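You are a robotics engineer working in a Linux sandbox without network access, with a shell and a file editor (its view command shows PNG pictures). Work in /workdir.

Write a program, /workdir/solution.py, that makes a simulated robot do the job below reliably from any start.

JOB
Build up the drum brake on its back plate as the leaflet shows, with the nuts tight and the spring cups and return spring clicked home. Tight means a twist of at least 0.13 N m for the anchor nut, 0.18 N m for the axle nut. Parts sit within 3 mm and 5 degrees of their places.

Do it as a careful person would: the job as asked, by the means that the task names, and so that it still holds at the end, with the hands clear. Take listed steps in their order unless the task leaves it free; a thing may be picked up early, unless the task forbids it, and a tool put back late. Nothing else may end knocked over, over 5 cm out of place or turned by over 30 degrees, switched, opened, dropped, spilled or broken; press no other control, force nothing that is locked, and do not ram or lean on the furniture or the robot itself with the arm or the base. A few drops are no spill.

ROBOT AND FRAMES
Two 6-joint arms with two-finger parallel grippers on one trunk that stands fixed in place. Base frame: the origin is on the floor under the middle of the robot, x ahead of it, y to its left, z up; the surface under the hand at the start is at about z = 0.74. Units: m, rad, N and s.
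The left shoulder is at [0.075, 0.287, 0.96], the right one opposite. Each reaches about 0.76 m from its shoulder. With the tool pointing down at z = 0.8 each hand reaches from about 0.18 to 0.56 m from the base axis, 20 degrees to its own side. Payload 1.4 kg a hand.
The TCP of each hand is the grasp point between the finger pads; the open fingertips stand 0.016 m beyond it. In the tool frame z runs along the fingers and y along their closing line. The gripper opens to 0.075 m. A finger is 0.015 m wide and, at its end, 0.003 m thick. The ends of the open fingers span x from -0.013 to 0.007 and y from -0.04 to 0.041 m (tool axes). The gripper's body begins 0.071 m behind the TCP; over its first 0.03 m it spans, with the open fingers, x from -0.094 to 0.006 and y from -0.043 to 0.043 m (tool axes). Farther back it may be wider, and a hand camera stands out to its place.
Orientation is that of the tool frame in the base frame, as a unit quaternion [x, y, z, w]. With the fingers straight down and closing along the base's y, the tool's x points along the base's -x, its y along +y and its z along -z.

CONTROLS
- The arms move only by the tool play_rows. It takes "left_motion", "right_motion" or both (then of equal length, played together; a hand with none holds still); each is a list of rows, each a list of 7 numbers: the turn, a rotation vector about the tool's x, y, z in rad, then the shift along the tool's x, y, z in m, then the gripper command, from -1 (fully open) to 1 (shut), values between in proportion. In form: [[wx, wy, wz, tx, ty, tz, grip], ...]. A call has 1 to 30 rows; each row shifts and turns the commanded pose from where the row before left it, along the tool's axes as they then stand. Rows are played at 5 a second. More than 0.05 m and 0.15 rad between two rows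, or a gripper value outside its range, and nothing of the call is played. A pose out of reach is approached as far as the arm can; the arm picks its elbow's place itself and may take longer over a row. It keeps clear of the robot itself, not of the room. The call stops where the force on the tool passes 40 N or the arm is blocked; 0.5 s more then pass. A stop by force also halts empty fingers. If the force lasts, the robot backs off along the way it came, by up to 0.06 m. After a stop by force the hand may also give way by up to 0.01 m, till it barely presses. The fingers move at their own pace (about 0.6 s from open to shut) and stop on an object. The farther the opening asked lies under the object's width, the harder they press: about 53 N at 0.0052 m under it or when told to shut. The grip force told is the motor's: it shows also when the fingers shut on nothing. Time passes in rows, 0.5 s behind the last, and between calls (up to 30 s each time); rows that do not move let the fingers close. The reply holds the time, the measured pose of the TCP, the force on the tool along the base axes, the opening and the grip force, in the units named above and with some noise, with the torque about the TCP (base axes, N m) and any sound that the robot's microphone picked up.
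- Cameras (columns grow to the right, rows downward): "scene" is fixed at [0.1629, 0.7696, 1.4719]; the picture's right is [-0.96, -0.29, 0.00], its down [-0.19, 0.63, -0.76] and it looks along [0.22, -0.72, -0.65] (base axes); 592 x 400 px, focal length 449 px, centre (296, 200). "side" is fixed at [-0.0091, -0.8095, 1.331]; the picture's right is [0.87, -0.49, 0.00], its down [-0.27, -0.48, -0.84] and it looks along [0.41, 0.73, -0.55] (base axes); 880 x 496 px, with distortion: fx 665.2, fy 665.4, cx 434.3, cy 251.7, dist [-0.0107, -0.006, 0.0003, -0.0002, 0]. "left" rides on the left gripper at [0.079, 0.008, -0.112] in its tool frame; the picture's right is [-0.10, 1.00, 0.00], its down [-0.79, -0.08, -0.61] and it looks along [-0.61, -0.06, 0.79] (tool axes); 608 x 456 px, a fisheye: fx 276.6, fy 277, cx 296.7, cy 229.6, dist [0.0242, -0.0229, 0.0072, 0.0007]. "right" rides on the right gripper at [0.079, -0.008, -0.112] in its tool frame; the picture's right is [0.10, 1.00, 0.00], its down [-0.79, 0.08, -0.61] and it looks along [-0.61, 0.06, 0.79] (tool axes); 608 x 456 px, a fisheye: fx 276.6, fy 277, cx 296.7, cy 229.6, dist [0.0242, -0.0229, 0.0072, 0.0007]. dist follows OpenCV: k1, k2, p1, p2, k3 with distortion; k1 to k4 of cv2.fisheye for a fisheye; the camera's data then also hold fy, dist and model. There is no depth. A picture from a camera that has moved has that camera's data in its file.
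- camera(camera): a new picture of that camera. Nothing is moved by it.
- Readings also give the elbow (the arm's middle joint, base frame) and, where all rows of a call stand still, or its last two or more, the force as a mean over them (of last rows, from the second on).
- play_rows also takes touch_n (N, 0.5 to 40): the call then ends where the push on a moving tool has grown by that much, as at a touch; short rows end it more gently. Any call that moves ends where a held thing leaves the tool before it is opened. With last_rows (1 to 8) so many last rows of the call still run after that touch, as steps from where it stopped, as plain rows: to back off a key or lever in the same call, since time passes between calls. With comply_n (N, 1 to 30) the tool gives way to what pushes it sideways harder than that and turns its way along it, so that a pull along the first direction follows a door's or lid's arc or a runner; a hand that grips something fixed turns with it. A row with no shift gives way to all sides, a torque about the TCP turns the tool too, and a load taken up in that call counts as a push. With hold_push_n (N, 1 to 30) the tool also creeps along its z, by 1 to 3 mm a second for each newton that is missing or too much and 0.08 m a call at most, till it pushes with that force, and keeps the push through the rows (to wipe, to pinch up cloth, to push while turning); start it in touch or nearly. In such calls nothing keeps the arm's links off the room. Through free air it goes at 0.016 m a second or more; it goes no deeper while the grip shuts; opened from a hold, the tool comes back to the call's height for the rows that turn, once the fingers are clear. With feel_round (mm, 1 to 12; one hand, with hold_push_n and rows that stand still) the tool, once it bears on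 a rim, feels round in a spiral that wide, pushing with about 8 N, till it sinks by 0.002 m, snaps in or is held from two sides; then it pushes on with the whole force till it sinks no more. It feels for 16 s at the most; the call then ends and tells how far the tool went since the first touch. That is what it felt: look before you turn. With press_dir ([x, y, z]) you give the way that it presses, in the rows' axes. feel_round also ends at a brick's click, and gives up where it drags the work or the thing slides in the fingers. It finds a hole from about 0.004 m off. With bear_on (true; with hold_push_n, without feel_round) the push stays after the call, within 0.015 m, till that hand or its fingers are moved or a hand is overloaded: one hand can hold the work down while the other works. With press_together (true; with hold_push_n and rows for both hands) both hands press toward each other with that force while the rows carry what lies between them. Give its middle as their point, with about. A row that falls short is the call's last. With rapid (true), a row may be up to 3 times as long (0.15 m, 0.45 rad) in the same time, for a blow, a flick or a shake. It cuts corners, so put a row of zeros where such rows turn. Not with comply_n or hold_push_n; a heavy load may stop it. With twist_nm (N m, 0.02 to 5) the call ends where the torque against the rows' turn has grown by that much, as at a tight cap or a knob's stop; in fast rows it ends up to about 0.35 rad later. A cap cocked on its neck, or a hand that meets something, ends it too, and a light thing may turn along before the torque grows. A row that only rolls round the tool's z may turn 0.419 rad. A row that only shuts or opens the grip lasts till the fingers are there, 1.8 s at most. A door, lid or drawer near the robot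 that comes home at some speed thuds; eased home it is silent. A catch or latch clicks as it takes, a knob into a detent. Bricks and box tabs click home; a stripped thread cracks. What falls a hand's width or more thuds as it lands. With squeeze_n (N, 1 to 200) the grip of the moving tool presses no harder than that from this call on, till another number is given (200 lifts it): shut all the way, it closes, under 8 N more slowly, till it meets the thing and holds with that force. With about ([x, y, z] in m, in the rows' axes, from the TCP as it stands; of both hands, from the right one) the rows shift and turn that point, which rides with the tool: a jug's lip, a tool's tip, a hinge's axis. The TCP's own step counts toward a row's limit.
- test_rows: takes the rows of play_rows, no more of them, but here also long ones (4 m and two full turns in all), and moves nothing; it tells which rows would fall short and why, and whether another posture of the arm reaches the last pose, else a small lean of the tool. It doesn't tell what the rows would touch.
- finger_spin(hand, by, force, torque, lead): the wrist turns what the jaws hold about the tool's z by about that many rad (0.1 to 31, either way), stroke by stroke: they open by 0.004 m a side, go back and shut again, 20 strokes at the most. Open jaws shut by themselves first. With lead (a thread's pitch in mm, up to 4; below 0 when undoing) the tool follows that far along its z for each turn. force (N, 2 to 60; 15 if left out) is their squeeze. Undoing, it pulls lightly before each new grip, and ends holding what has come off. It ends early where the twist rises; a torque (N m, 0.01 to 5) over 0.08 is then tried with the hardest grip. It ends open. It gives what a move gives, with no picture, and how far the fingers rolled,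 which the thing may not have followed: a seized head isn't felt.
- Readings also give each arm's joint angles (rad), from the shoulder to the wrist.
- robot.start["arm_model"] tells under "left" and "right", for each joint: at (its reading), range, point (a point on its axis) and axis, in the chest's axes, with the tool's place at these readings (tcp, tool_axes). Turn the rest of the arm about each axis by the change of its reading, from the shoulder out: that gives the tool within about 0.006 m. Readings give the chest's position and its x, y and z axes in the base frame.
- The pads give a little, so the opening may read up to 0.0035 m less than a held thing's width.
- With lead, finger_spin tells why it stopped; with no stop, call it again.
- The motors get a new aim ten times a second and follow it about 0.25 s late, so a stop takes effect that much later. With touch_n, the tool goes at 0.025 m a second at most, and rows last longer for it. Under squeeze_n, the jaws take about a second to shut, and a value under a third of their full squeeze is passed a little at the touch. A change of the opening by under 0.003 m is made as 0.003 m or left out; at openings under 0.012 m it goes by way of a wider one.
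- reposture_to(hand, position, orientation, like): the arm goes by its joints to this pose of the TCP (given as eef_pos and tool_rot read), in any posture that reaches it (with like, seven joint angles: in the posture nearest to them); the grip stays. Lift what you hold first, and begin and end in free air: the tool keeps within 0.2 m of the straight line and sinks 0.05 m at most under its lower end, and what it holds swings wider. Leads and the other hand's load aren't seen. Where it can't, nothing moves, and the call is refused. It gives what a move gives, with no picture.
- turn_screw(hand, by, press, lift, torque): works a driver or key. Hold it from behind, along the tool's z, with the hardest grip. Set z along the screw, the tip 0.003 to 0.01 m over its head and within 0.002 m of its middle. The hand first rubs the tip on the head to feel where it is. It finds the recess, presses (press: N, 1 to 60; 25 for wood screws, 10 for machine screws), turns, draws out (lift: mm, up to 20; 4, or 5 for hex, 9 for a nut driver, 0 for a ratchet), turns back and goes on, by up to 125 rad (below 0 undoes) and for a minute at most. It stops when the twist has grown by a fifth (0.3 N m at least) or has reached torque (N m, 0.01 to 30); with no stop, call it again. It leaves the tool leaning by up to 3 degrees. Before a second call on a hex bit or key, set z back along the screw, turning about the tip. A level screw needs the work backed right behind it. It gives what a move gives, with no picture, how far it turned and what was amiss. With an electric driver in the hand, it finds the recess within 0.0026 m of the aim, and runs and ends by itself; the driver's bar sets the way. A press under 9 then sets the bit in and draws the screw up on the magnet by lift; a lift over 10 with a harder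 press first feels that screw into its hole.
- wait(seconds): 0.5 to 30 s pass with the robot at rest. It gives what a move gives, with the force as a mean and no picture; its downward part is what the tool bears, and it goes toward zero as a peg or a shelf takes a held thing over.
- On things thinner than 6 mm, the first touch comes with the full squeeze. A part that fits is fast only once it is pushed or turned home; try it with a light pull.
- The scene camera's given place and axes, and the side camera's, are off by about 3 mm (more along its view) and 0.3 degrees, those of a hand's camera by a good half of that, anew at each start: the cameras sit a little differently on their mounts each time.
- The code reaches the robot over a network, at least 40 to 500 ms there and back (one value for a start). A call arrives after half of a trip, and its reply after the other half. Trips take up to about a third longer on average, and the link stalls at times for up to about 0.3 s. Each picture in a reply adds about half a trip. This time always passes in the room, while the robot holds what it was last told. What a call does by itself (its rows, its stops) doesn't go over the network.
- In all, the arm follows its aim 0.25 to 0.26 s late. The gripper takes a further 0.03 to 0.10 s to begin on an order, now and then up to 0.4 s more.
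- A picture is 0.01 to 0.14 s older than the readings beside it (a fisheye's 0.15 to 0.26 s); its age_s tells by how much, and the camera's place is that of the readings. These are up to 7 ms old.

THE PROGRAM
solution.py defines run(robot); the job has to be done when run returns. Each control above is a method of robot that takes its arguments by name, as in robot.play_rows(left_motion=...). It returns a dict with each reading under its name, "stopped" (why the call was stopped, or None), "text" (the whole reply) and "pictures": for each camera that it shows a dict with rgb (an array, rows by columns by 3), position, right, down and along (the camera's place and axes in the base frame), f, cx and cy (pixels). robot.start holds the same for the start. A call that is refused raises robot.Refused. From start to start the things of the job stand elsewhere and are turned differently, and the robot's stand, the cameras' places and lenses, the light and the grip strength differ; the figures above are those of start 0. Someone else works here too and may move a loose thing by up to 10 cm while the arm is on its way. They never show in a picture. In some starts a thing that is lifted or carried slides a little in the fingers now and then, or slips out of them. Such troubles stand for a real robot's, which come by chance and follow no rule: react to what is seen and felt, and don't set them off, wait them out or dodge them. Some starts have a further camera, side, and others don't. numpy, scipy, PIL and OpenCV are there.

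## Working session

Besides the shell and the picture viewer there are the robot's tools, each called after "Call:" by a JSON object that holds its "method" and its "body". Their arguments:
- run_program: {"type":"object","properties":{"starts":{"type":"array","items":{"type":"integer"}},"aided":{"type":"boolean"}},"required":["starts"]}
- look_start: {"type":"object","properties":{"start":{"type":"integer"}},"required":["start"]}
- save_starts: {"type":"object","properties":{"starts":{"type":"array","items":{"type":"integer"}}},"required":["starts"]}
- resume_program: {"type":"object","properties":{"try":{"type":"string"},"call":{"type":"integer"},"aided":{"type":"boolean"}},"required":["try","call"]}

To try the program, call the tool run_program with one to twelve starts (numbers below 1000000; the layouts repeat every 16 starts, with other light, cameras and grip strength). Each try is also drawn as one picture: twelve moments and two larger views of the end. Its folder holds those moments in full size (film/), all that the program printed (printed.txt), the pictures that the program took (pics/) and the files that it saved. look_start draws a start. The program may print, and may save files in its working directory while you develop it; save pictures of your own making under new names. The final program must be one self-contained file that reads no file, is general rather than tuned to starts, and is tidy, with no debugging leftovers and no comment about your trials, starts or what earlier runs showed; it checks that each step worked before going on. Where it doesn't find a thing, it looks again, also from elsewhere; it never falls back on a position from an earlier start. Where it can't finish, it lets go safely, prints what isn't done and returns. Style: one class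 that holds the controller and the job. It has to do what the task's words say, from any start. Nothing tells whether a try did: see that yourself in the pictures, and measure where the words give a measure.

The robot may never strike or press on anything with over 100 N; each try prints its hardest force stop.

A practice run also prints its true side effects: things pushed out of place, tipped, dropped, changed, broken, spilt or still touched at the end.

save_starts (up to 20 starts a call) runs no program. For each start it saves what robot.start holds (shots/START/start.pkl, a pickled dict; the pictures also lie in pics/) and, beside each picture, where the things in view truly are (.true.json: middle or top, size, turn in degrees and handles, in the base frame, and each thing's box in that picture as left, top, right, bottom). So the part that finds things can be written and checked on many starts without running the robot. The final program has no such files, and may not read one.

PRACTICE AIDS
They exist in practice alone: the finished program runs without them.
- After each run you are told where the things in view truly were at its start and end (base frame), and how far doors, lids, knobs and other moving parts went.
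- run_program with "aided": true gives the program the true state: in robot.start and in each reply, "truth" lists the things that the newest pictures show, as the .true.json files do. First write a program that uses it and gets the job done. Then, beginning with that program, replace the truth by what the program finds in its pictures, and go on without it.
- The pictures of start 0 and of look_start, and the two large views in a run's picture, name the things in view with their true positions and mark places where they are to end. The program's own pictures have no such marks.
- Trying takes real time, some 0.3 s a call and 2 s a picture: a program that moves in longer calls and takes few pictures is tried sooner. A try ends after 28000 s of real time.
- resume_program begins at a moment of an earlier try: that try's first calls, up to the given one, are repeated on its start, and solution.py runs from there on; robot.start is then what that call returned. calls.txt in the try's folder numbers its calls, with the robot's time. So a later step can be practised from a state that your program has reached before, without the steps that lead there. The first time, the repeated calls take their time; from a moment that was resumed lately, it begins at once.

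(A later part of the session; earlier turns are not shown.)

```bash
cd /workdir && cat src/50_move.py src/65_stock.py
```

```text
    # ------------------------------------------------------------------ moving clear of things

    def table_height(self):
        return self.plate.pose[2, 3] - PLATE_HEIGHT

    def obstacles(self, *but):
        stand = Record(shape=self.shapes["stand"], pose=self.plate.pose)
        return [body for body in (self.plate, stand, self.surroundings, *self.boards, *self.mounted, *self.loose)
                if not any(body is other for other in but)]

    def arm_balls(self, hand, joints, opening, load=None):
        """Balls that fill a hand, its forearm and what it holds: centres per posture, radii, and which are fingers."""
        fingers = self.finger_balls(opening)
        balls = np.vstack([fingers, hand.balls] + ([] if load is None else [load]))
        pose, elbow, pitch_point, roll_point = self.linkage(hand, joints)
        centres = balls[:, :3] @ np.swapaxes(pose[..., :3, :3], -1, -2) + pose[..., None, :3, 3]
        outward = pitch_point - hand.shoulder
        across = np.cross(UP, outward) / np.linalg.norm(outward[..., :2], axis=-1, keepdims=True)
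        motor = roll_point + np.cross(across, roll_point - pitch_point)
        links = np.stack([motor, pitch_point] + [elbow + (pitch_point - elbow) * share for share in (0, 0.25, 0.5, 0.75)], -2)
        radii = np.r_[balls[:, 3], 0.045, np.full(5, 0.055)]
        return np.concatenate([centres, links], -2), radii, np.arange(len(radii)) < len(fingers)

    def gaps(self, hand, joints, opening, bodies, load=None, limit=0.03, alone=False):
        """Per posture and ball, the room left to the table, the bodies, the trunk and the other arm."""
        centres, radii, fingers = self.arm_balls(hand, joints, opening, load)
        room = np.empty(centres.shape[:-1])
        for group, largest in ((radii <= 0.02, 0.02), (radii > 0.02, 0.055)):
            room[..., group] = self.distance(bodies, centres[..., group, :], limit + largest)
        room = np.minimum(room, centres[..., 2] - self.table_height())
        for front, side, top in TRUNK:
            room = np.minimum(room, np.linalg.norm(np.maximum(np.abs(centres) - [front, side, top], 0), axis=-1))
        room = np.minimum(room, np.linalg.norm(centres - hand.shoulder + UP * 0.02, axis=-1) - 0.09)
        other = self.other(hand)
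        theirs, their_radii, _ = self.arm_balls(other, self.true_joints(other), other.opening)
        large = their_radii > 0.006
        if not alone and np.linalg.norm(centres[..., -6:, None, :] - theirs[-6:], axis=-1).min() < 0.45:
            for centre, radius in zip(theirs[large], their_radii[large]):
                room = np.minimum(room, np.linalg.norm(centres - centre, axis=-1) - radius - 0.02)
        return np.minimum(room - radii, limit), fingers

    def other(self, hand):
        return self.hands[hand is self.hands[0]]

    def load_balls(self, hand):
        """Small balls along the outlines of what the hand holds, in the tool frame."""
        if hand.held is None:
            return None
        balls = hand.held.shape.balls
        balls = balls[::max(1, len(balls) // 90)]
        return np.c_[self.carry(hand.grip, balls[:, :3]), balls[:, 3]]

    def raised(self, hand, pose, rise):
        """Joint angles along a way up from a pose that draws back toward the shoulder where reach runs out."""
        back = (hand.shoulder - pose[:3, 3]) * [1, 1, 0]
        steps = np.arange(0, 0.2, 0.004)[:, None] * back / np.linalg.norm(back)
        way = []
        for height in np.linspace(0, rise, int(rise / 0.02) + 2):
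            joints = self.solve(hand, self.frames(pose[:3, 3] + UP * height + steps, pose[:3, :3]))
            way.append(joints[np.argmax(np.minimum(self.slack(joints), 0.1)) if height else 0])
        return np.array(way)

    def route(self, hand, pose):
        """Rows of true joint angles to a pose: up, across and down, as low as leaves room."""
        start, bodies, load = self.tool_pose(hand), self.obstacles(), self.load_balls(hand)
        best = None
        for level in (0, *np.arange(0.84, 1.05, 0.03)):
            up, down = (self.raised(hand, end, max(level - end[2, 3], 0)) for end in (start, pose))
            across = np.linspace(up[-1], down[-1], 25)
            room = self.gaps(hand, np.vstack([up, across, down[::-1]]), hand.opening, bodies, load)[0].min(1)
            ends = np.r_[room[:len(up)] - min(room[0] - 0.003, 0.012), room[-len(down):] - min(room[-1] - 0.003, 0.012)]
            travelled = np.linalg.norm(np.diff(self.forward(hand, across)[:, :3], axis=0) * [0.1, 0.1, 0.1, 1], axis=(1, 2)).sum()
            merit = min(room[len(up):-len(down)].min() - min(0.025, 0.004 + 0.3 * travelled), ends.min())
            if best is None or merit > best[0] + 0.001:
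                best = merit, up, down
            if merit >= 0:
                break
        merit, up, down = best
        self.note("route", hand.name, merit / MM, level)  #dev
        legs = [(up, 0.45), (np.array([up[-1], down[-1]]), 1.0), (down[::-1], 0.45)]
        rows = [self.spaced(hand, corners, pace) for corners, pace in legs if np.abs(corners[0] - corners[-1]).max() > 1e-4]
        return np.vstack([*rows, down[:1]])

    def led(self, hand, rows):
        """Commands for rows of true joint angles, each joint led by its dead band in the way that it moves."""
        aims = self.aim_for(hand, rows)
        speed = np.diff(np.vstack([hand.joints, aims]), axis=0)
        lead, leads = np.clip((hand.command - hand.joints) / PLAY, -1, 1), []
        for step in speed:
            lead = np.clip(lead + step / (0.3 * DEG), -0.9, 0.9)
            leads.append(lead * PLAY)
        return aims + leads

    def within_row_limits(self, hand, rows):
        """The rows, with more put between those that lie too far apart."""
        rows = np.vstack([hand.command, rows])
        while True:
            poses = self.forward(hand, rows)
            shifts = np.linalg.norm(np.diff(poses[:, :3, 3], axis=0), axis=1) / 0.048
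            turns = np.linalg.norm(np.diff(poses[:, :3, :3], axis=0), axis=(1, 2)) / np.sqrt(2) / 0.143
            counts = np.maximum(shifts, turns).astype(int) + 1
            if counts.max() == 1:
                return rows[1:]
            rows = np.vstack([rows[:1]] + [np.linspace(a, b, count + 1)[1:] for a, b, count in zip(rows, rows[1:], counts)])

    def glide(self, *tracks):
        """Plays (hand, true joint angles per row) tracks through free air.

        What the hands then lag by beyond their dead bands is load or drift, and is taken into their commands."""
        self.play(*[(hand, self.led(hand, np.vstack([rows] + [rows[-1:]] * 2))) for hand, rows in tracks])
        for hand, _ in tracks:
            hand.command = hand.joints + hand.lag * PLAY

    def travel(self, hand, pose, exact=True):
        """Goes to a pose by a free way; exactly, or within a few millimetres."""
        hand.local = np.zeros(6)
        rows = self.route(hand, pose)
        if exact:
            self.settle(hand, pose, lead=self.led(hand, rows))
        else:
            self.glide((hand, rows))

    def open_to(self, hand, opening):
        """Has the fingers take an opening with their next move, after rising as far as that needs."""
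        for _ in range(3):
            room, fingers = self.gaps(hand, self.true_joints(hand)[None], opening, self.obstacles())
            if opening != hand.opening and room[0, fingers].min() < 5 * MM:
                self.rise(hand, 0.03)
        hand.opening = opening

    def stance(self, hand, x, out, z, heading, tilt):
        """A tool pose given for either hand alike: out and heading count toward the hand's own side."""
        return self.frame((x, -hand.side * out, z), self.tool_turn(-hand.side * heading * DEG, tilt * DEG))

    def move_both(self, poses):
        """Moves both hands at once, high over the table."""
        tracks = []
        for hand, pose in zip(self.hands, poses):
            hand.local = np.zeros(6)
            rows = self.spaced(hand, np.array([self.true_joints(hand), self.solve(hand, pose)]))
            tracks.append((hand, np.vstack([rows, rows[-1:]])))
        self.glide(*tracks)

    def park(self, hand):
        pose = self.stance(hand, *PARKED)
        if np.linalg.norm(self.tool_pose(hand)[:3, 3] - pose[:3, 3]) > 0.04:
            self.travel(hand, pose, exact=False)

    def survey(self):
        """Pictures of the whole table from both hands, which keep apart by going round in opposite senses."""
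        views = []
        for number, stances in enumerate(zip(SURVEY, SURVEY[::-1])):
            for hand in self.hands:
                hand.opening = FULL_OPENING if number < 3 else 0.0
            self.move_both([self.stance(hand, *stance) for hand, stance in zip(self.hands, stances)])
            views += [self.look(hand) for hand in self.hands]
        return views

    def get_bearings(self):
        """Finds the plate and calibrates the cameras and arms; gives the views of the table."""
        self.move_both([self.stance(hand, *PARKED) for hand in self.hands])
        self.find_plate()
        views = self.survey()
        for hand in self.hands:
            self.calibrate_mount(hand, [view for view in views if view.hand is hand and view.width > FULL_OPENING - MM])
        for view in views:
            self.mask_gripper(view)
        self.calibrate(views)
        self.move_both([self.stance(hand, *PARKED) for hand in self.hands])
        for hand in self.hands:
            views += self.circle_plate(hand)
            self.park(hand)
        self.calibrate_arms(self.sightings, True)
        for view in views:
            self.repose(view)
        return views

    def circle_plate(self, hand):
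        """Close views of the plate from several sides."""
        centre, views = self.plate.pose[:3, 3], []
        bearing = np.arctan2(*(centre - hand.shoulder)[1::-1])
        for turn, tilt in ((-50, 20), (0, 40), (0, 5), (50, 20)):
            heading = bearing + turn * DEG
            backs = np.arange(0.0, 0.2, 0.01)[:, None] * [np.cos(bearing), np.sin(bearing), 0]
            poses = self.frames(centre + UP * 0.135 - backs, self.tool_turn(heading, tilt * DEG))
            reachable = np.flatnonzero(self.slack(self.solve(hand, poses)) > 0.12)
            if len(reachable):
                self.travel(hand, poses[reachable[0]])
                views.append(self.look(hand))
                sighting = self.sight_plate(views[-1], 10)
                views[-1].fields = None
                self.sightings += [sighting] if sighting else []
        return views


    # ------------------------------------------------------------------ keeping stock

    def lacking(self):
        """The kinds of which not all are mounted yet."""
        return [kind for kind, traits in KINDS.items() if sum(part.kind == kind for part in self.mounted) < traits.count]

    def take_stock(self, views):
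        """Lists the loose parts that views of the whole table show."""
        self.loose, maps = [], self.edge_maps(views)
        fits = [fit for kind in LARGE if kind in self.lacking()
                for fit in (self.find_return_spring(views) if kind == "return spring" else self.find_large(kind, views, maps))]
        for fit in sorted(fits, key=lambda fit: -fit.score):
            taken = any(fit.kind == part.kind or self.overlap(fit, part) for part in self.loose)
            if fit.score > 0.2 and not taken:
                fit.odds = {fit.kind: fit.score}
                self.loose.append(fit)
        self.add_small(views, self.blobs(views, self.obstacles())[:32])
        for part in self.loose:  #dev
            self.note("stock", part.kind, self.middle(part), np.arccos(min(1, part.pose[2, 2])) / DEG, {k: round(float(v), 2) for k, v in part.odds.items()})  #dev

    def overlap(self, body, other):
        """Whether two fits claim the same room."""
        points = self.carry(body.pose, body.shape.balls[::3, :3])
        return np.mean(self.distance([other], points) < 3 * MM) > 0.35

    def add_small(self, views, blobs):
        """Adds what lies at each blob to the loose parts, with the odds of its being each kind."""
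        for _, spot in blobs:
            rivals = self.find_small(views, spot, self.small_kinds()) if self.distance(self.loose, spot[None])[0] > 5 * MM else []
            for rival in rivals:
                rival.score -= np.clip(abs(self.lowest(rival) - self.lowest(self.grounded(rival))) / MM - 5, 0, 10) * 0.02
            if rivals:
                best = max(rivals, key=lambda rival: rival.score)
                best.odds = {rival.kind: rival.score for rival in sorted(rivals, key=lambda rival: rival.score)}
                if best.score > 0.08 and not any(self.overlap(best, part) for part in self.loose):
                    self.loose.append(best)
            if sum(view.fields is not None for view in views) > 8:
                self.forget_fields(views)

    def approach(self, hand, body, side):
        """Brings the hand's camera close to a body, from one side of the line from the shoulder; tells whether it could."""
        point, size = self.middle(body), np.linalg.norm(body.shape.high - body.shape.low)
        turns, tilts, backs, depths = (grid.ravel() for grid in np.meshgrid(
            np.arange(-10, 61, 10) * DEG, np.arange(0, 46, 5) * DEG, (0.02, 0.04), np.array([0.04, 0.06, 0.09]) + 0.25 * size))
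        axes = self.tool_turn(np.arctan2(*(point - hand.shoulder)[1::-1]) + side * turns, tilts)
        poses = self.frames(point - np.einsum("nij,nj->ni", axes, np.c_[backs + 0.1 * size, 0 * backs, depths]), axes)
        eyes, bodies = poses[:, :3] @ hand.mount[:, 3], self.obstacles()
        costs = sum(self.strain(hand, self.frame(-UP * sag) @ poses, hand.opening, [*bodies, body]) for sag in (0, 0.012))
        costs += np.linalg.norm(eyes - point, axis=1) * 12 + np.abs(turns - 40 * DEG)
        points = self.carry(body.pose, body.shape.balls[::9, :3]) + UP * 3 * MM
        usable = np.argsort(costs)[:min(np.isfinite(costs).sum(), 150)]
        for index in usable:
            costs[index] += 4 * self.hidden(self.obstacles(body), points, eyes[index]).mean()
        if len(usable):
            self.travel(hand, poses[min(usable, key=costs.__getitem__)], exact=False)
        return len(usable) > 0

    def inspect(self, part):
        """Takes a close look at a listed part from two sides, and lists instead what is there."""
        hand = min(self.hands, key=lambda hand: np.linalg.norm(hand.shoulder - self.middle(part)))
        self.park(self.other(hand))
        self.tag = "inspect " + part.kind  #dev
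        self.open_to(hand, FULL_OPENING)
        return self.examine(part, [self.look(hand) for side in SIDES if self.approach(hand, part, side)])

    def examine(self, part, views):
        """Replaces a listed part by what close views show at its place."""
        point = self.middle(part)
        self.loose = [other for other in self.loose if other is not part and (
            other.seen or other.kind in LARGE or np.linalg.norm(self.middle(other) - point) > 0.02)]
        if not views:
            return []
        rivals = self.large_rivals(part, views) if part.kind in LARGE else []
        if part.kind == "camshaft" or not any(rival.score > 0.25 for rival in rivals):
            near = [(np.linalg.norm(spot - point) * 10 - odd, spot) for odd, spot in self.blobs(views, self.obstacles())
                    if np.linalg.norm((spot - point)[:2]) < 0.035]
            rivals += self.small_rivals(views, min(near, key=lambda entry: entry[0], default=(0, point))[1])
        rivals.sort(key=lambda rival: -rival.score)
        found = [rival for rival in rivals[:1] if rival.score > 0.22]
        for other in found:
            other.seen, other.odds = True, {other.kind: 1.0}
            other.rivals = " ".join("%s/%.0f:%.2f" % (r.kind, np.arccos(np.clip(r.pose[2, 2], -1, 1)) / DEG, r.score) for r in rivals[1:4])  #dev
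            self.note("inspected", other.kind, self.middle(other), np.arccos(min(1, other.pose[2, 2])) / DEG, other.score, other.rivals)  #dev
        self.loose += found
        self.forget_fields(views)
        return found

    def grounded(self, body):
        """The body, set down on what is under it; flat parts may lie on the boards' stands."""
        points, flat = self.middle(body)[None], body.kind in ("link", "washer")
        if flat or "shoe" in body.kind:
            points = self.carry(body.pose, body.shape.balls[::3, :3]) * 0.85 + points * 0.15
        floor = np.percentile(self.floor_under(points, [self.plate, *self.boards, *self.mounted], 0.01 * flat), 88)
        return self.body(body.kind, self.frame(UP * (floor - self.lowest(body))) @ body.pose)

    def fit_apart(self, body, views, tilt, rise=1.3 * MM, leeway=3.5 * MM):
        """A body fitted to each view by itself, at the mean of the fits; it scores less where they disagree."""
        fits, others = [], self.obstacles()
        for view in views:
            fits.append(self.home_in(fits[-1] if fits else body, view, leeway + 4 * MM, rise, tilt, others))
        middles, weights = np.array([self.middle(fit) for fit in fits]), [max(fit.score, 0.05) ** 2 for fit in fits]
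        turn = Rotation.from_matrix([fit.pose[:3, :3] for fit in fits]).mean(weights).as_matrix()
        mean = self.body(body.kind, self.frame(np.average(middles, 0, weights) - turn @ body.shape.centre, turn))
        mean.score = np.mean([fit.score for fit in fits]) - 20 * max(np.linalg.norm(np.ptp(middles, axis=0)) - leeway, 0)
        mean.fits = fits  #dev
        return mean

    def large_rivals(self, part, views):
        """Close fits of a large part and of what it may have been mistaken for, lying level or as it was seen."""
        if part.kind == "return spring":
            return self.find_return_spring(views)
        trials, rivals = [part], []
        if "shoe" in part.kind:
            trials.append(self.body("left shoe" if part.kind == "right shoe" else "right shoe", part.pose @ self.frame(turn=(0, 0, np.pi))))
        for trial in trials:
            level = self.grounded(self.settled(trial, self.resting(trial.kind, trial.pose[:3, :3])[0]))
            rivals += [self.fit_apart(level, views, 0), self.fit_apart(trial, views, 0.05, 3 * MM)]
            rivals[-1].score -= 0.05
        return rivals

    def small_rivals(self, views, spot):
        """Close fits of the small parts that may lie at a spot, at rest or else leaning on something."""
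        colours = {self.colour_near(view, spot) for view in views}
        kinds = [kind for kind in self.small_kinds() if KINDS[kind].colour in colours]
        rivals = []
        for by_stain, tilts, enough in ((True, None, 1), (False, None, 0.3), (True, (25, 55, 125, 155), 0.48)):
            if not any(rival.score > enough for rival in rivals):
                for order in (views, views[::-1])[:len(views)]:
                    for guess in self.guesses(order[0], spot, kinds, by_stain, tilts):
                        rivals.append(self.fit_apart(guess, order, 0.25, 3 * MM) if tilts else self.fit_apart(guess, order, 0))
                        rivals[-1].score -= 0.06 * bool(tilts)
        return rivals

    def small_kinds(self):
        return [kind for kind in self.lacking() if kind not in LARGE or kind == "camshaft"]

    def fetch(self, place, shunned):
        """Finds a loose part for a place and makes sure of it from close by; looks over the table again if need be."""
        kind = place.kind
        for patience, side in ((5, 1), (5, -1), (8, 0)):
            for _ in range(patience):
                likely = [part for part in self.loose if kind in part.odds and not any(part is other for other in shunned)]
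                if not likely:
                    break
                part = max(likely, key=lambda part: part.odds[kind] + 0.2 * (part.kind == kind)
                           - 0.3 * np.linalg.norm(self.middle(part) - place.pose[:3, 3]) + 0.2 * abs(part.pose[2, 2]))
                for found in [part] if part.seen else self.inspect(part):
                    if found.kind == kind:
                        return found
            if side:
                self.take_stock(self.resurvey(side))
        return None

    def resurvey(self, side):
        """New pictures of the table, from lower down and from one side."""
        self.tag = "resurvey"  #dev
        views = []
        for hand in self.hands:
            self.park(self.other(hand))
            self.open_to(hand, 0.0)
            for x, out in PATCHES:
                patch = self.body("patch", self.plate.pose @ self.frame((x, -hand.side * out, 0)))
                views += [self.look(hand)] if self.approach(hand, patch, side) else []
        self.anchor(views)
        return views
```

```bash
cd /workdir && cat src/60_find.py
```

```text
    # ------------------------------------------------------------------ finding the parts

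    def body(self, kind, pose):
        return Record(kind=kind, shape=self.shapes[kind], pose=pose, score=0.0, seen=False, odds={})

    def middle(self, body):
        return self.carry(body.pose, body.shape.centre)

    def lowest(self, body):
        return (self.carry(body.pose, body.shape.balls[:, :3])[:, 2] - body.shape.balls[:, 3]).min()

    def laid(self, kind, turn, spot, floor):
        """A part with that turn and its middle over a spot, standing on a level floor."""
        body = self.body(kind, self.frame(turn=turn))
        body.pose[:3, 3] = np.r_[spot[:2] - self.middle(body)[:2], floor - self.lowest(body)]
        return body

    def rest_turns(self, kind, step, tilts=None):
        """The turns in which a part may lie, a step of yaw (degrees) apart."""
        traits, turns = KINDS[kind], []
        for tilt in [tilt for tilt in tilts or traits.rests if tilt <= 90 or not traits.reversible]:
            span = (180 if traits.reversible and tilt == 90 else 360) if tilt % 180 else 360 / (traits.order or 360)
            turns += [self.spin(2, yaw * DEG) @ self.spin(1, tilt * DEG) for yaw in np.arange(0, span - 0.1, step)]
        return turns

    def clearest(self, views, body, count):
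        """The views that show most of a body, and largest."""
        points, others = self.carry(body.pose, body.shape.balls[::len(body.shape.balls) // 16, :3]), self.obstacles(body)
        ranked = []
        for view in views:
            sight = view.pose[:3, 3] - self.middle(body)
            if np.linalg.norm(sight) < 0.55:
                seen = self.sample(view.free, self.project(view, points), cv2.INTER_NEAREST) > 0
                seen[seen] = ~self.hidden(others, points[seen] + UP * 2 * MM, view.pose[:3, 3]) if seen.any() else []
                if seen.mean() > 0.4:
                    ranked.append((seen.mean() ** 2 * sight[2] / np.linalg.norm(sight) ** 3, view))
        return [view for _, view in sorted(ranked, key=lambda entry: -entry[0])[:count]]

    def refine(self, body, views, shift, rise, tilt, yaw, reaches, others=()):
        """Fits a body's pose to views, within the given spreads."""
        found = self.fit([body], views, self.frame(self.middle(body)), np.array([shift, shift, rise, tilt, tilt, yaw]), reaches, others)
        body.pose, body.score, body.amount = found.move @ body.pose, found.score, found.amount
        return body

    def edge_maps(self, views):
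        """The edges of the views laid on level planes, 10 mm apart, as maps of edge direction."""
        x0, x1, y0, y1 = WORK_AREA
        size = round((x1 - x0) / MAP_CELL), round((y1 - y0) / MAP_CELL)
        maps, cover = np.zeros((7, *size, 2), np.float32), np.full(size, 0.2, np.float32)
        coarse = np.stack(np.meshgrid(np.linspace(x0, x1, 70), np.linspace(y0, y1, 130), [self.table_height()], indexing="ij"), -1)[:, :, 0]
        for view in views:
            eye, field = view.pose[:3, 3], self.edge_fields(view).direction
            view.fields = None
            rows, columns = np.nonzero(np.hypot(field[..., 0], field[..., 1]) > 0.3)
            strength = field[rows, columns, 0] + 1j * field[rows, columns, 1]
            pixels, normal = np.c_[columns, rows].astype(float), np.angle(strength) / 2
            rays, next_rays = (self.sight_lines(view, at) for at in (pixels, pixels + np.c_[np.sin(normal), -np.cos(normal)]))
            steep = rays[:, 2] < -0.5
            slopes, next_slopes = (ray[steep, :2] / -ray[steep, 2:] for ray in (rays, next_rays))
            step = (next_slopes - slopes) @ [1, 1j]
            votes = np.abs(strength[steep]) * step ** 2 / np.abs(step) * rays[steep, 2] ** 4
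            for level, layer in enumerate(maps):
                drop = eye[2] - self.table_height() - level * 10 * MM
                cells = np.round((eye[:2] + slopes * drop - [x0, y0]) / MAP_CELL).astype(int)
                inside = np.all((cells >= 0) & (cells < size), axis=1)
                np.add.at(layer, tuple(cells[inside].T), np.c_[votes.real, votes.imag][inside] * drop / MAP_CELL)
            cosine = (eye - coarse)[..., 2] / np.linalg.norm(eye - coarse, axis=-1)
            seen = self.sample(view.free, self.project(view, coarse), cv2.INTER_NEAREST) * (cosine > 0.5) * cosine ** 4
            cover += cv2.resize(seen, size[::-1])
        return [np.clip(cv2.GaussianBlur(layer, (0, 0), 1.3) / cover[..., None], -0.5, 0.5) for layer in maps]

    def sweep(self, maps, bodies, count, allowed=None):
        """Slides each of the bodies over the edge maps; gives those that match best, moved to their places."""
        x0, _, y0, _ = WORK_AREA
        best, which = np.full(maps[0].shape[:2], -1.0, np.float32), np.zeros(maps[0].shape[:2], int)
        for number, body in enumerate(bodies):
            middle = self.middle(body)
            points, directions, _ = self.contour(body, middle + UP * 50)
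            shown = ~self.hidden([body], points, middle + UP * 50) & (np.abs(directions[:, 2]) < 0.5)
            votes = (directions[:, :2] @ [1, 1j]) ** 2 / shown.sum()
            cells = np.round((points - middle)[:, :2] / MAP_CELL).astype(int)
            levels = np.clip(np.round((points[:, 2] - self.table_height()) / (10 * MM)), 0, 6).astype(int)
            half, total = np.abs(cells).max(0), 0
            for level in np.flatnonzero(np.bincount(levels[shown]) > 0.15 * shown.sum()):
                kernel, chosen = np.zeros((*(2 * half + 1), 2), np.float32), shown & (levels == level)
                np.add.at(kernel, tuple((cells[chosen] + half).T), np.c_[votes.real, votes.imag][chosen])
                total = total + cv2.matchTemplate(np.pad(maps[level], [half[[0, 0]], half[[1, 1]], (0, 0)]), kernel, cv2.TM_CCORR)
            which[total > best] = number
            best = np.maximum(best, total)
        peaks = np.argwhere(best >= cv2.dilate(best, np.ones((9, 9))))
        peaks = [peak for peak in peaks[np.argsort(-best[tuple(peaks.T)])] if allowed is None or allowed(peak * MAP_CELL + [x0, y0])]
        found = []
        for peak in peaks[:count]:
            body = bodies[which[tuple(peak)]]
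            found.append(self.body(body.kind, self.frame((*(peak * MAP_CELL + [x0, y0] - self.middle(body)[:2]), 0)) @ body.pose))
        return found

    def find_boards(self, views, maps):
        """Places the two boards, and has the arms' models agree with them."""
        self.boards = []
        for side, kind in zip(SIDES, ("left board", "right board")):
            trials = [self.laid(kind, (0, 0, yaw * DEG), np.zeros(2), self.table_height()) for yaw in np.arange(-12, 12.1, 1.5)]
            trials = self.sweep(maps, trials, 3, lambda spot: 0.2 < side * (spot[1] - self.plate.pose[1, 3]) < 0.4)
            for trial in trials:
                self.refine(trial, self.clearest(views, trial, 5), 5 * MM, 0.01 * MM, 0, 0.02, (4, 3, 2, 1.2))
            self.boards.append(max(trials, key=lambda trial: trial.score - 3 * abs((trial.pose - self.plate.pose)[0, 3])))
            self.note("board", self.boards[-1].score, self.twist(self.inverse(self.plate.pose) @ self.boards[-1].pose) * 1000)  #dev
            self.forget_fields(views)
        for _ in range(2):
            sightings = [self.sight_plate(view, 4, boards=self.boards) for view in views]
            self.sightings = [sighting for sighting in sightings if sighting]
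            self.forget_fields(views)
            self.calibrate_arms(self.sightings, False)
            for view in views:
                self.repose(view)
            for board in self.boards:
                self.refine(board, self.clearest(views, board, 7), 5 * MM, 0.01 * MM, 0, 0.02, (2, 1.2))
                self.forget_fields(views)
                self.note("board", board.score, self.twist(self.inverse(self.plate.pose) @ board.pose) * 1000)  #dev
        self.anchor(views)

    def anchor(self, views):
        """Corrects the views' poses by the plate and the boards in them."""
        for view in views:
            sighting = self.sight_plate(view, boards=self.boards)
            view.pose, view.fields = self.plate.pose @ sighting.camera if sighting else view.pose, None

    @staticmethod
    def forget_fields(views):
        for view in views:
            view.fields = None

    def find_large(self, kind, views, maps):
        """Fits of a large part at the likeliest places for it, best first."""
        fits = []
        for floor in {"link": (1.2,), "camshaft": (0, 1)}.get(kind, (0.7,)):
            trials = [self.laid(kind, turn, np.zeros(2), self.table_height() + floor * BOARD_HEIGHT) for turn in self.rest_turns(kind, 5)]
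            for body in self.sweep(maps, trials, 5, self.open_ground):
                chosen = self.clearest(views, body, 4)
                if chosen:
                    for reaches in ((7, 5, 3), (3, 2, 1.2, 0.8)):
                        self.refine(body, chosen, 8 * MM, 10 * MM, 0.08, 0.08, reaches, self.obstacles())
                    fits.append(body)
                    self.note("large", kind, self.middle(body), body.score)  #dev
                self.forget_fields(views)
        return sorted(fits, key=lambda body: -body.score)

    def open_ground(self, spot):
        """Whether a spot lies clear of the plate's stand and the leaflet."""
        point = np.r_[spot[:2], self.table_height() + 0.01]
        return np.linalg.norm(point - self.plate.pose[:3, 3]) > 0.11 and self.distance([self.surroundings], point[None])[0] > 5 * MM

    def red_streaks(self, views):
        """The long red streaks in the views, the clearest first: view, place and bearing."""
        streaks = []
        for view in views:
            red, green, blue = np.moveaxis(cv2.GaussianBlur(view.rgb, (0, 0), 0.8) + 4.0, -1, 0)
            mask = ((red > 1.7 * np.maximum(green, blue)) & (red > 40) & (view.free > 0)).astype(np.uint8)
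            mask = cv2.morphologyEx(cv2.morphologyEx(mask, cv2.MORPH_CLOSE, np.ones((3, 3))), cv2.MORPH_OPEN, np.ones((6, 6)))
            _, labels, stats, _ = cv2.connectedComponentsWithStats(mask)
            for label in 1 + np.flatnonzero(stats[1:, cv2.CC_STAT_AREA] > 150):
                rays, eye = self.sight_lines(view, np.argwhere(labels == label)[:, ::-1]), view.pose[:3, 3]
                height = self.table_height() + 0.015
                for _ in range(2):
                    points = eye + rays * (height - eye[2]) / np.minimum(rays[:, 2:], -0.1)
                    height = self.floor_under(points.mean(0)[None], [self.plate, *self.boards, *self.mounted])[0] + 8 * MM
                axes = np.linalg.eigh(np.cov(points[:, :2].T))[1].T[::-1]
                low, high = np.percentile(points[:, :2] @ axes.T, (1, 99), axis=0)
                if 0.04 < (high - low)[0] < 0.17 and (high - low)[1] < 0.035 and rays[:, 2].mean() < -0.5:
                    spot = np.r_[(low + high) / 2 @ axes, points[0, 2]]
                    whole = np.exp(-((high - low)[0] / 0.015 - 5.5) ** 2) + 0.3
                    streaks.append((-rays[:, 2].mean() * whole / np.linalg.norm(spot - eye), view, spot, np.arctan2(*axes[0, ::-1])))
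        return [streak[1:] for streak in sorted(streaks, key=lambda streak: -streak[0])]

    def find_return_spring(self, views):
        """The return spring fitted to the clearest red streak, in the roll that two views bear out best; as a list."""
        for view, spot, bearing in self.red_streaks(views)[:2]:
            body = self.body("return spring", self.frame(spot, self.spin(2, bearing + np.pi / 2)))
            close_up = self.close_up_of(view, body, 0.02)
            self.slide(close_up, body, 0.03)
            if self.align(close_up, body, (0.01, 0.01, 0.02, 0.05, 0.05, 0.1), blurs=(6, 4, 3, 2)) > 0.7:
                chosen = [view] + self.clearest([other for other in views if other is not view], body, 1)
                fits = [self.fit_apart(self.body(body.kind, body.pose @ self.frame(turn=Y * roll)), chosen, 0, 0.01, 0.012)
                        for roll in np.arange(0, 360, 24) * DEG]
                self.note("spring", np.array([fit.score for fit in fits]) * 100 - 50)  #dev
                return [self.rested(self.fit_apart(max(fits, key=lambda fit: fit.score), chosen, 0.1, 0.01, 0.012))]
        return []

    def rested(self, body):
        """Moves a body up or down a little, so that it just lies on the table, a board or the blocks on it."""
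        points = self.carry(body.pose, body.shape.balls[:, :3])
        gaps = [(points[:, 2] - body.shape.balls[:, 3] - self.floor_under(points, self.boards, stands)).min() for stands in (0, 0.02)]
        gap = min(gaps, key=abs)
        body.pose = self.frame(-UP * gap * (abs(gap) < 8 * MM)) @ body.pose
        return body

    def snap(self, body, view, span, ways=(X, Y, 0.4 * Z)):
        """Shifts a body within a span, along the ways by their length, to where it matches a view best; gives how well."""
        edges, middle = self.visible_edges(view, [body]), self.middle(body)
        if edges.weights.sum() < 8:
            return 0.0
        match, shift = self.best_shifts(view, edges, span * view.lens.fx / np.linalg.norm(middle - view.pose[:3, 3]))[0]
        slopes = (self.project(view, middle + np.multiply(ways, MM)) - self.project(view, middle)).T / MM
        body.pose[:3, 3] += np.linalg.pinv(slopes, 0.2) @ shift @ np.array(ways)
        return match / (edges.weights.sum() + 10)

    def colour_near(self, view, spot):
        rings = np.vstack([self.arc(radius) for radius in (2.5, 5, 7.5)]) * MM
        red, green, blue = self.sample(view.rgb, self.project(view, spot + np.c_[rings, np.zeros(len(rings))])).T + 4.0
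        shares = {"red": np.mean(red > 1.65 * np.maximum(green, blue)), "blue": np.mean(blue > 1.45 * red),
                  "brass": np.mean((blue < 0.42 * red) & (green > 0.6 * red)), "grey": 0.2}
        return max(shares, key=shares.get)

    def blobs(self, views, known):
        """Places where something small, and not yet known, stands out from its ground; the plainest first."""
        x0, x1, y0, y1 = WORK_AREA
        grid = np.stack(np.meshgrid(np.arange(x0, x1, MAP_CELL), np.arange(y0, y1, MAP_CELL), [0.0], indexing="ij"), -1)[:, :, 0]
        grid[..., 2] = self.floor_under(grid, [self.plate, *self.boards, *self.mounted]) + 7 * MM
        total, cover = np.zeros(grid.shape[:2]), np.zeros(grid.shape[:2])
        for view in views:
            eye = view.pose[:3, 3]
            cosine = (eye - grid)[..., 2] / np.linalg.norm(eye - grid, axis=-1)
            seen = cosine > 0.62
            pixels = self.project(view, grid[seen])
            size = int(0.024 * view.lens.fx / (eye[2] - self.table_height())) * 2 + 1
            red, green, blue = np.moveaxis(np.log(cv2.GaussianBlur(view.rgb, (0, 0), 0.8) + 10.0), -1, 0)
            tint, light = (np.clip(image, 0, 255).astype(np.uint8) for image in ((blue - red) * 80 + 160, green * 70 - 150))
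            odd = np.maximum(np.abs(tint - cv2.medianBlur(tint, size).astype(np.float32)) - 5,
                             0.6 * (light - cv2.medianBlur(light, size).astype(np.float32)) - 10)
            weight = np.zeros(seen.shape)
            weight[seen] = self.sample(view.free & (1 - self.silhouettes(view, known)), pixels, cv2.INTER_NEAREST)
            weight *= cosine ** 5 / (eye[2] - self.table_height()) ** 2
            total[seen] += weight[seen] * self.sample(np.clip(odd / 20, 0, 1), pixels)
            cover += weight
        odd = cv2.GaussianBlur(total / (cover + 0.5), (0, 0), 2.2)
        odd -= cv2.GaussianBlur(odd, (0, 0), 5) * 0.7
        self.odd = odd  #dev
        peaks = (odd >= cv2.dilate(odd, np.ones((7, 7)))) & (odd > BLOB_FLOOR)
        peaks[peaks] = self.distance([self.surroundings], grid[peaks]) > 5 * MM
        order = np.argsort(-odd[peaks])
        return list(zip(odd[peaks][order], grid[peaks][order]))

    def floor_under(self, points, bodies, stands=0.0):
        """The height of the table, or of the bodies' broad level faces and their stands up to a height, under each point."""
        floor = np.full(points.shape[:-1], self.table_height())
        for body in bodies:
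            for prism in body.shape.prisms:
                if prism.radius > 0.06 and prism.high - prism.low < 0.013 or prism.high < stands:
                    over = self.outline_distance(prism, self.carry(self.inverse(body.pose), points * [1, 1, 0] + UP * body.pose[2, 3])) < 0
                    floor[over] = np.maximum(floor[over], body.pose[2, 3] + prism.high)
        return floor

    def silhouettes(self, view, bodies):
        """A mask of the bodies in a view, with a thin margin, but without the broad faces that things may lie on."""
        mask = np.zeros_like(view.free)
        for body in bodies:
            loose = any(body is other for other in self.loose)
            patches = [] if body.shape.prisms else [ball[:3] + ball[3] * np.vstack([np.eye(3), -np.eye(3)]) for ball in body.shape.balls]
            for prism in body.shape.prisms:
                if loose or prism.radius < 0.06:
                    low, high = (np.c_[prism.loops[0], np.full(len(prism.loops[0]), level)] for level in (prism.low, prism.high))
                    patches += [high, *np.stack([low, high, np.roll(high, 1, 0), np.roll(low, 1, 0)], 1)]
            if patches:
                pixels = self.project(view, self.carry(body.pose, np.vstack(patches))).round().astype(np.int32)
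                for patch in np.split(pixels, np.cumsum([len(patch) for patch in patches])[:-1]):
                    cv2.fillPoly(mask, [patch if body.shape.prisms else cv2.convexHull(patch)], 1)
        return cv2.dilate(mask, np.ones((5, 5)))

    def guesses(self, view, spot, kinds, by_stain, tilts=None):
        """For the likeliest kinds and ways of lying, the best match near a spot in one view, by stain or by edges."""
        close_ups = {colour: self.close_up(view, spot, colour, 0.05) for colour in {KINDS[kind].colour for kind in kinds}}
        trials, best = [], {}
        for kind in kinds:
            span = max(0.01, 0.4 * (self.shapes[kind].high - self.shapes[kind].low).max())
            for turn in self.rest_turns(kind, 30 if tilts else 20, tilts):
                body = self.grounded(self.laid(kind, turn, spot, 0))
                body.pose[:3, 3] += self.along_sight(view, spot, self.middle(body)[2]) - self.middle(body)
                match = self.slide(close_ups[KINDS[kind].colour], body, span) - 0.55 if by_stain else self.snap(body, view, span)
                trials.append((match, (kind, round(turn[2, 2], 1)), body))
        for match, manner, body in sorted(trials, key=lambda trial: -trial[0]):
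            if match > 0:
                best.setdefault(manner, body)
        for body in best.values():
            body.pose[:3, 3] += self.along_sight(view, self.middle(body), self.middle(self.grounded(body))[2]) - self.middle(body)
        return list(best.values())[:6]

    @staticmethod
    def along_sight(view, point, height):
        sight = point - view.pose[:3, 3]
        return point + sight * (height - point[2]) / sight[2]

    def find_small(self, views, spot, kinds):
        """Rival fits of small parts near a spot, best first."""
        chosen = self.clearest(views, self.laid("cup", np.eye(3), spot, spot[2] - 7 * MM), 2)
        if not chosen:
            return []
        colour = self.colour_near(chosen[0], spot)
        on_wood = spot[2] < self.plate.pose[2, 3]
        rivals = self.guesses(chosen[0], spot, [kind for kind in kinds if KINDS[kind].colour == colour], on_wood or colour != "grey")
        return sorted((self.fit_apart(body, chosen, 0, 2 * MM, 8 * MM) for body in rivals), key=lambda body: -body.score)
```

```bash
cd /workdir && cat src/70_plan.py
```

```text
    # ------------------------------------------------------------------ planning grips

    def strain(self, hand, poses, opening, bodies, load=None):
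        """How near each tool pose comes to the joints' limits and to other things; infinite where it can't be taken."""
        joints = self.solve(hand, poses)
        slack = (self.slack(joints) - 0.04) / 0.25
        strain, reached = np.full(len(poses), np.inf), slack > 0
        if reached.any():
            room, fingers = self.gaps(hand, joints[reached], opening, bodies, load, 0.014, alone=True)
            shares = np.array([slack[reached], room[:, fingers].min(1) / 0.005, (room[:, ~fingers].min(1) - 0.0015) / 0.01])
            lean = self.tilt(poses[reached])
            total = (np.maximum(1 - shares, 0) ** 2).sum(0) + 0.5 * (lean - 10 * DEG) ** 2 + 0.04 * joints[reached, 5] ** 2
            total += 2 * poses[reached, 2, 1] ** 2
            strain[reached] = np.where(shares.min(0) > 0, total, np.inf)
        return strain

    def pinch_poses(self, part, point, direction, width, along):
        """The tool poses that pinch a part at a point, closing nearly level, at every tilt."""
        point, direction = self.carry(part.pose, np.multiply(point, MM)), part.pose[:3, :3] @ direction
        if along:
            closings = [direction] if abs(direction[2]) < 0.3 else []
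        elif abs(direction[2]) > 0.99:
            closings = self.spin(2, np.arange(0, np.pi, 15 * DEG))[:, :, 0]
        else:
            level = np.cross(direction, UP) / np.linalg.norm(direction[:2])
            leans = np.arange(-36, 37, 12) * DEG if part.kind == "return spring" else [0]
            closings = [level * np.cos(lean) + np.cross(direction, level) * np.sin(lean) for lean in leans]
        turns = [np.zeros((0, 3, 3))]
        for closing in (*closings, *np.negative(closings)):
            down = (closing * closing[2] - UP) / np.linalg.norm(closing[:2])
            turns.append(np.c_[np.cross(closing, down), closing, down] @ self.spin(1, -TILTS))
        turns = np.concatenate(turns)
        poses = self.frames(point - turns @ PAD, turns)
        floor = self.floor_under(point[None], [self.plate, *self.boards])[0]
        poses[:, 2, 3] += np.clip(floor + 1.5 * MM - self.tip_height(poses), 0, 5 * MM)
        fingers = self.finger_balls((width + 3) * MM)
        centres = fingers[:, :3] @ np.swapaxes(turns, 1, 2) + poses[:, None, :3, 3]
        return poses[(self.distance([part], centres, 0.015) - fingers[:, 3]).min(1, initial=1) > 0]

    def tip_height(self, poses):
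        """How high the lowest point of the fingers is."""
        tips = self.finger_balls(0)[:20]
        return (poses[:, 2, :3] @ tips[:, :3].T - tips[:, 3]).min(1) + poses[:, 2, 3]

    def pinch_strains(self, hand, poses, width, bodies):
        """For each pose, the least strain with which the fingers close on a width, and the opening that goes with it."""
        spares = np.array([18, 12, 7]) * MM
        strains = np.tile(self.strain(hand, poses, width, bodies), (3, 1))
        strains[:, self.slack(self.solve(hand, self.frame(UP * 0.03) @ poses)) < 0.02] = np.inf
        free = np.isfinite(strains[0])
        for row, spare, toll in zip(strains, spares, (0, 0.25, 0.8)):
            row[free] = np.maximum(row[free], self.strain(hand, poses[free], width + spare, bodies)) + toll
        return strains.min(0), width + spares[strains.argmin(0)]

    def headroom(self, part, point, flat):
        """How high the fingertips may stay and still grip a part: under its top, or under the axis of one that could roll out."""
        if part.kind == "return spring" or abs(part.pose[2, 2]) < 0.7 and not flat:
            return self.carry(part.pose, np.multiply(point, MM))[2] - 3.5 * MM
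        return self.carry(part.pose, part.shape.balls[:, :3])[:, 2].max() - 4 * MM

    def picks(self, part, nudges=NUDGES[:1]):
        """The ways in which either hand can take a part, the easiest first; ways already tried count as harder."""
        picks, others = [], self.obstacles(part)
        for (point, direction, width, along), hand in product(PINCHES[part.kind], self.hands):
            plain, best = self.pinch_poses(part, point, direction, width, along), {}
            room = np.maximum(self.headroom(part, point, along and direction[2]) - self.tip_height(plain), 0.1 * MM) / MM
            for ahead, up in nudges:
                tolls = (ahead / 6) ** 2 + 0.05 * up + 1.2 * (up / room) ** 2
                worth = [k for k in np.flatnonzero(up <= room) if k not in best or best[k].strain > tolls[k] + 0.9]
                poses = plain[worth]
                poses[:, :3, 3] += (np.cross(poses[:, :3, 1], UP) * ahead + UP * up) * MM
                for k, pose, strain, opening in zip(worth, poses, *self.pinch_strains(hand, poses, width * MM, others)):
                    if strain + tolls[k] < (best[k].strain if k in best else np.inf):
                        best[k] = Record(hand=hand, pose=pose, grip=self.inverse(pose) @ part.pose, width=width * MM,
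                                         opening=opening, strain=strain + tolls[k])
            picks += best.values()
        for pick, pose in product(picks, self.spent):
            pick.strain += np.exp(-(((pose - pick.pose) * [1, 1, 1, 15]) ** 2).sum() / 0.3)
        return sorted(picks, key=lambda pick: pick.strain)

    def likenesses(self, kind):
        """The moves of a part onto itself."""
        traits = KINDS[kind]
        order = 24 if traits.order in (0, 6) else traits.order
        moves = self.frames(np.zeros(3), self.spin(2, np.arange(order) * 2 * np.pi / order))
        flip = self.frame(2 * self.shapes[kind].centre[2] * UP, (np.pi, 0, 0))
        return np.concatenate([moves, moves @ flip]) if traits.reversible else moves

    def best_mount(self, hand, grip, width, place, bodies):
        """The easiest way to bring a held part to its place: strain, the part's pose, and the height at which to let go."""
        seats = place.pose @ self.likenesses(place.kind)
        poses = seats @ self.inverse(grip)
        usable = self.slack(self.solve(hand, self.frame(UP * (place.levels[0] + 0.012)) @ poses)) > 0.02
        best = np.inf, None, 0.0
        for drop in place.drops if usable.any() else ():
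            toll = (drop - place.drops[0]) * 60
            if toll < best[0]:
                strains = self.strain(hand, self.frame(UP * drop) @ poses[usable], width + 4 * MM, bodies) + toll
                best = min(best, (strains.min(), seats[usable][strains.argmin()], drop), key=lambda entry: entry[0])
        return best

    def direct_pick(self, part, picks, place, least):
        """The pick from which a part goes straight to its place with the least strain, if there is one under that."""
        best, tried, bodies = None, {}, self.obstacles(part)
        for pick in picks:
            if pick.strain < least:
                alike = pick.grip[:3, 2] if KINDS[part.kind].order in (0, 6) else pick.grip[:3, :3].ravel()
                key = (pick.hand.name, pick.width, *np.round(alike, 2), *np.round(pick.grip[:3, 3], 3))
                if key not in tried:
                    tried[key] = self.best_mount(pick.hand, pick.grip, pick.width, place, bodies)[0]
                if pick.strain + tried[key] < least:
                    best, least = pick, pick.strain + tried[key]
        self.least = least  #dev
        return best

    def berths(self, part, turn, bodies):
        """The poses, of a part so turned and then at any yaw, in which it has room and level ground to itself."""
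        x, y = np.meshgrid(np.arange(-0.15, 0.141, 0.02), np.arange(-0.38, 0.381, 0.02))
        spots = self.carry(self.plate.pose, np.c_[x.ravel(), y.ravel(), np.zeros(x.size)])
        spots[:, 2] = self.floor_under(spots, [self.plate, *self.boards])
        spots = spots[(spots[:, 2] < self.plate.pose[2, 3] - 0.02) & (self.distance(bodies, spots + UP * 11 * MM) > 9 * MM)]
        laid = self.laid(part.kind, turn, np.zeros(2), 0)
        outline = self.carry(laid.pose, laid.shape.balls[::len(laid.shape.balls) // 40, :3]) * [1, 1, 0]
        if "shoe" not in part.kind:
            outline = np.vstack([outline, np.c_[self.arc(22)[::9] * MM, np.zeros(13)]])
        moves = self.frames(spots[:, None], self.spin(2, np.arange(0, 360, 15) * DEG)).reshape(-1, 4, 4)
        points = outline @ np.swapaxes(moves[:, :3, :3], 1, 2) + moves[:, None, :3, 3]
        level = np.abs(self.floor_under(points, [self.plate, *self.boards]) - points[..., 2]).max(1) < 2 * MM
        roomy = self.distance(bodies, points[level] + UP * 11 * MM, 0.01).min(1, initial=1) > 9 * MM
        return moves[level][roomy] @ laid.pose

    def resting(self, kind, turn):
        """The tilt into which a part drops from a turn on level ground, and the angle that it drops through."""
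        traits = KINDS[kind]
        tilt = np.arccos(np.clip(abs(turn[2, 2]) if traits.reversible else turn[2, 2], -1, 1)) / DEG
        rest = min(traits.rests, key=lambda rest: abs(rest - tilt))
        askew = np.arcsin(min(abs(turn[2, 1]), 1)) / DEG if traits.order in (1, 2) else 0
        return rest, max(abs(rest - tilt) * (3 if kind == "camshaft" and rest == 0 else 1), askew)

    def set_downs(self, part, picks, place):
        """Ways to pick a part and put it down nearer upright, or handier for mounting; the most promising first."""
        bodies, options, order = self.obstacles(part), {}, KINDS[part.kind].order
        for pick in picks:
            for tilt in TILTS if abs(pick.pose[2, 1]) < 0.1 else ():
                rest, fall = self.resting(part.kind, self.tool_turn(0, tilt) @ pick.grip[:3, :3])
                cost = pick.strain + (fall / 12) ** 2 + max(abs(tilt - 5 * DEG) / DEG - 35, 0) / 8
                if fall < 24:
                    options.setdefault((rest, pick.hand.name), []).append((cost, pick, tilt))
        nearest = min(self.hands, key=lambda hand: np.linalg.norm(hand.shoulder - place.pose[:3, 3]))
        for (rest, _), entries in sorted(options.items(), key=lambda item: item[0][0] + min(entry[0] for entry in item[1])):
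            for _, pick, tilt in sorted(entries, key=lambda entry: entry[0])[:3]:
                seats = self.berths(part, self.tool_turn(0, tilt) @ pick.grip[:3, :3], bodies)
                poses = seats @ self.inverse(pick.grip)
                strains = self.strain(pick.hand, self.frame(UP * 2 * MM) @ poses, pick.width + 10 * MM, bodies)
                strains += np.abs(np.linalg.norm(poses[:, :2, 3] - nearest.shoulder[:2], axis=1) - 0.36) * 6
                if order in (1, 2) and rest == 0:
                    strains -= 0.5 * np.cos(order * (self.heading(seats) - self.heading(place.pose)))
                for _ in range(3):
                    if np.isfinite(strains).any():
                        index = strains.argmin()
                        yield pick, seats[index], self.settled(self.body(part.kind, seats[index]), rest)
                        strains[np.abs((poses - poses[index]) * [1, 1, 1, 6]).max((1, 2)) < 0.4] = np.inf

    def settled(self, part, rest):
        """A part after it has dropped into a rest tilt."""
        axis = part.pose[:3, 2] * (np.sign(part.pose[2, 2] + 1e-9) if KINDS[part.kind].reversible else 1)
        hinge = np.cross(UP, axis) / (np.linalg.norm(axis[:2]) + 1e-9)
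        turn = self.frame(turn=hinge * (rest * DEG - np.arccos(np.clip(axis[2], -1, 1))))[:3, :3] @ part.pose[:3, :3]
        return self.laid(part.kind, turn, self.middle(part), self.lowest(part))

    def hangings(self, part, picks):
        """Ways to lay the return spring across its two blocks, where it rolls upright by itself."""
        hung = self.body(part.kind, self.boards[0].pose @ self.frame(np.add(SPRING_BLOCKS, (0, 0, RING_WIRE - RING_RISE)) * MM))
        rolls = np.arange(-120, 121, 10) * DEG
        rises = (RING_RISE * (1 - np.cos(rolls) + np.abs(np.sin(rolls)))) * MM
        seats = hung.pose @ self.frames(np.c_[-RING_RISE * MM * np.sin(rolls), 0 * rolls, rises], self.spin(1, rolls))
        seats = np.concatenate([seats, seats @ self.frame(turn=(0, 0, np.pi))])
        options = []
        for pick in picks[:60]:
            strains = self.strain(pick.hand, seats @ self.inverse(pick.grip), pick.width + 10 * MM, self.obstacles(part))
            strains += pick.strain + np.tile(rolls, 2) ** 2
            options.append((strains.min(), pick, seats[strains.argmin()]))
        for strain, pick, seat in sorted(options, key=lambda option: option[0])[:1]:
            if np.isfinite(strain):
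                yield pick, seat, hung

    def plan(self, part, picks, place, detours, bearable):
        """The first pick on a way to mount a part, and where to put it down in between (None: nowhere)."""
        pick = self.direct_pick(part, picks, place, bearable)
        if pick or not detours:
            return pick, None
        moves = self.set_downs(part, picks, place)
        if part.kind == "return spring":
            moves = chain(self.hangings(part, picks), (move for move in moves if move[2].pose[2, 2] < 0.9))
        loose = self.loose
        for pick, seat, result in islice(moves, 12 // detours):
            self.loose = [body for body in loose if body is not part]
            onward = self.plan(result, self.picks(result), place, detours - 1, bearable - 0.6)[0]
            self.loose = loose
            if onward:
                return pick, seat
        return None, None

    def best_plan(self, part, place):
        """A plan for a part that is easy on the arm, or else any that there is."""
        picks = self.picks(part, NUDGES)
        plans = (self.plan(part, picks, place, *terms) for terms in ((1, 2.6), (1, np.inf), (2, np.inf)))
        return next((plan for plan in plans if plan[0]), (None, None))
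```

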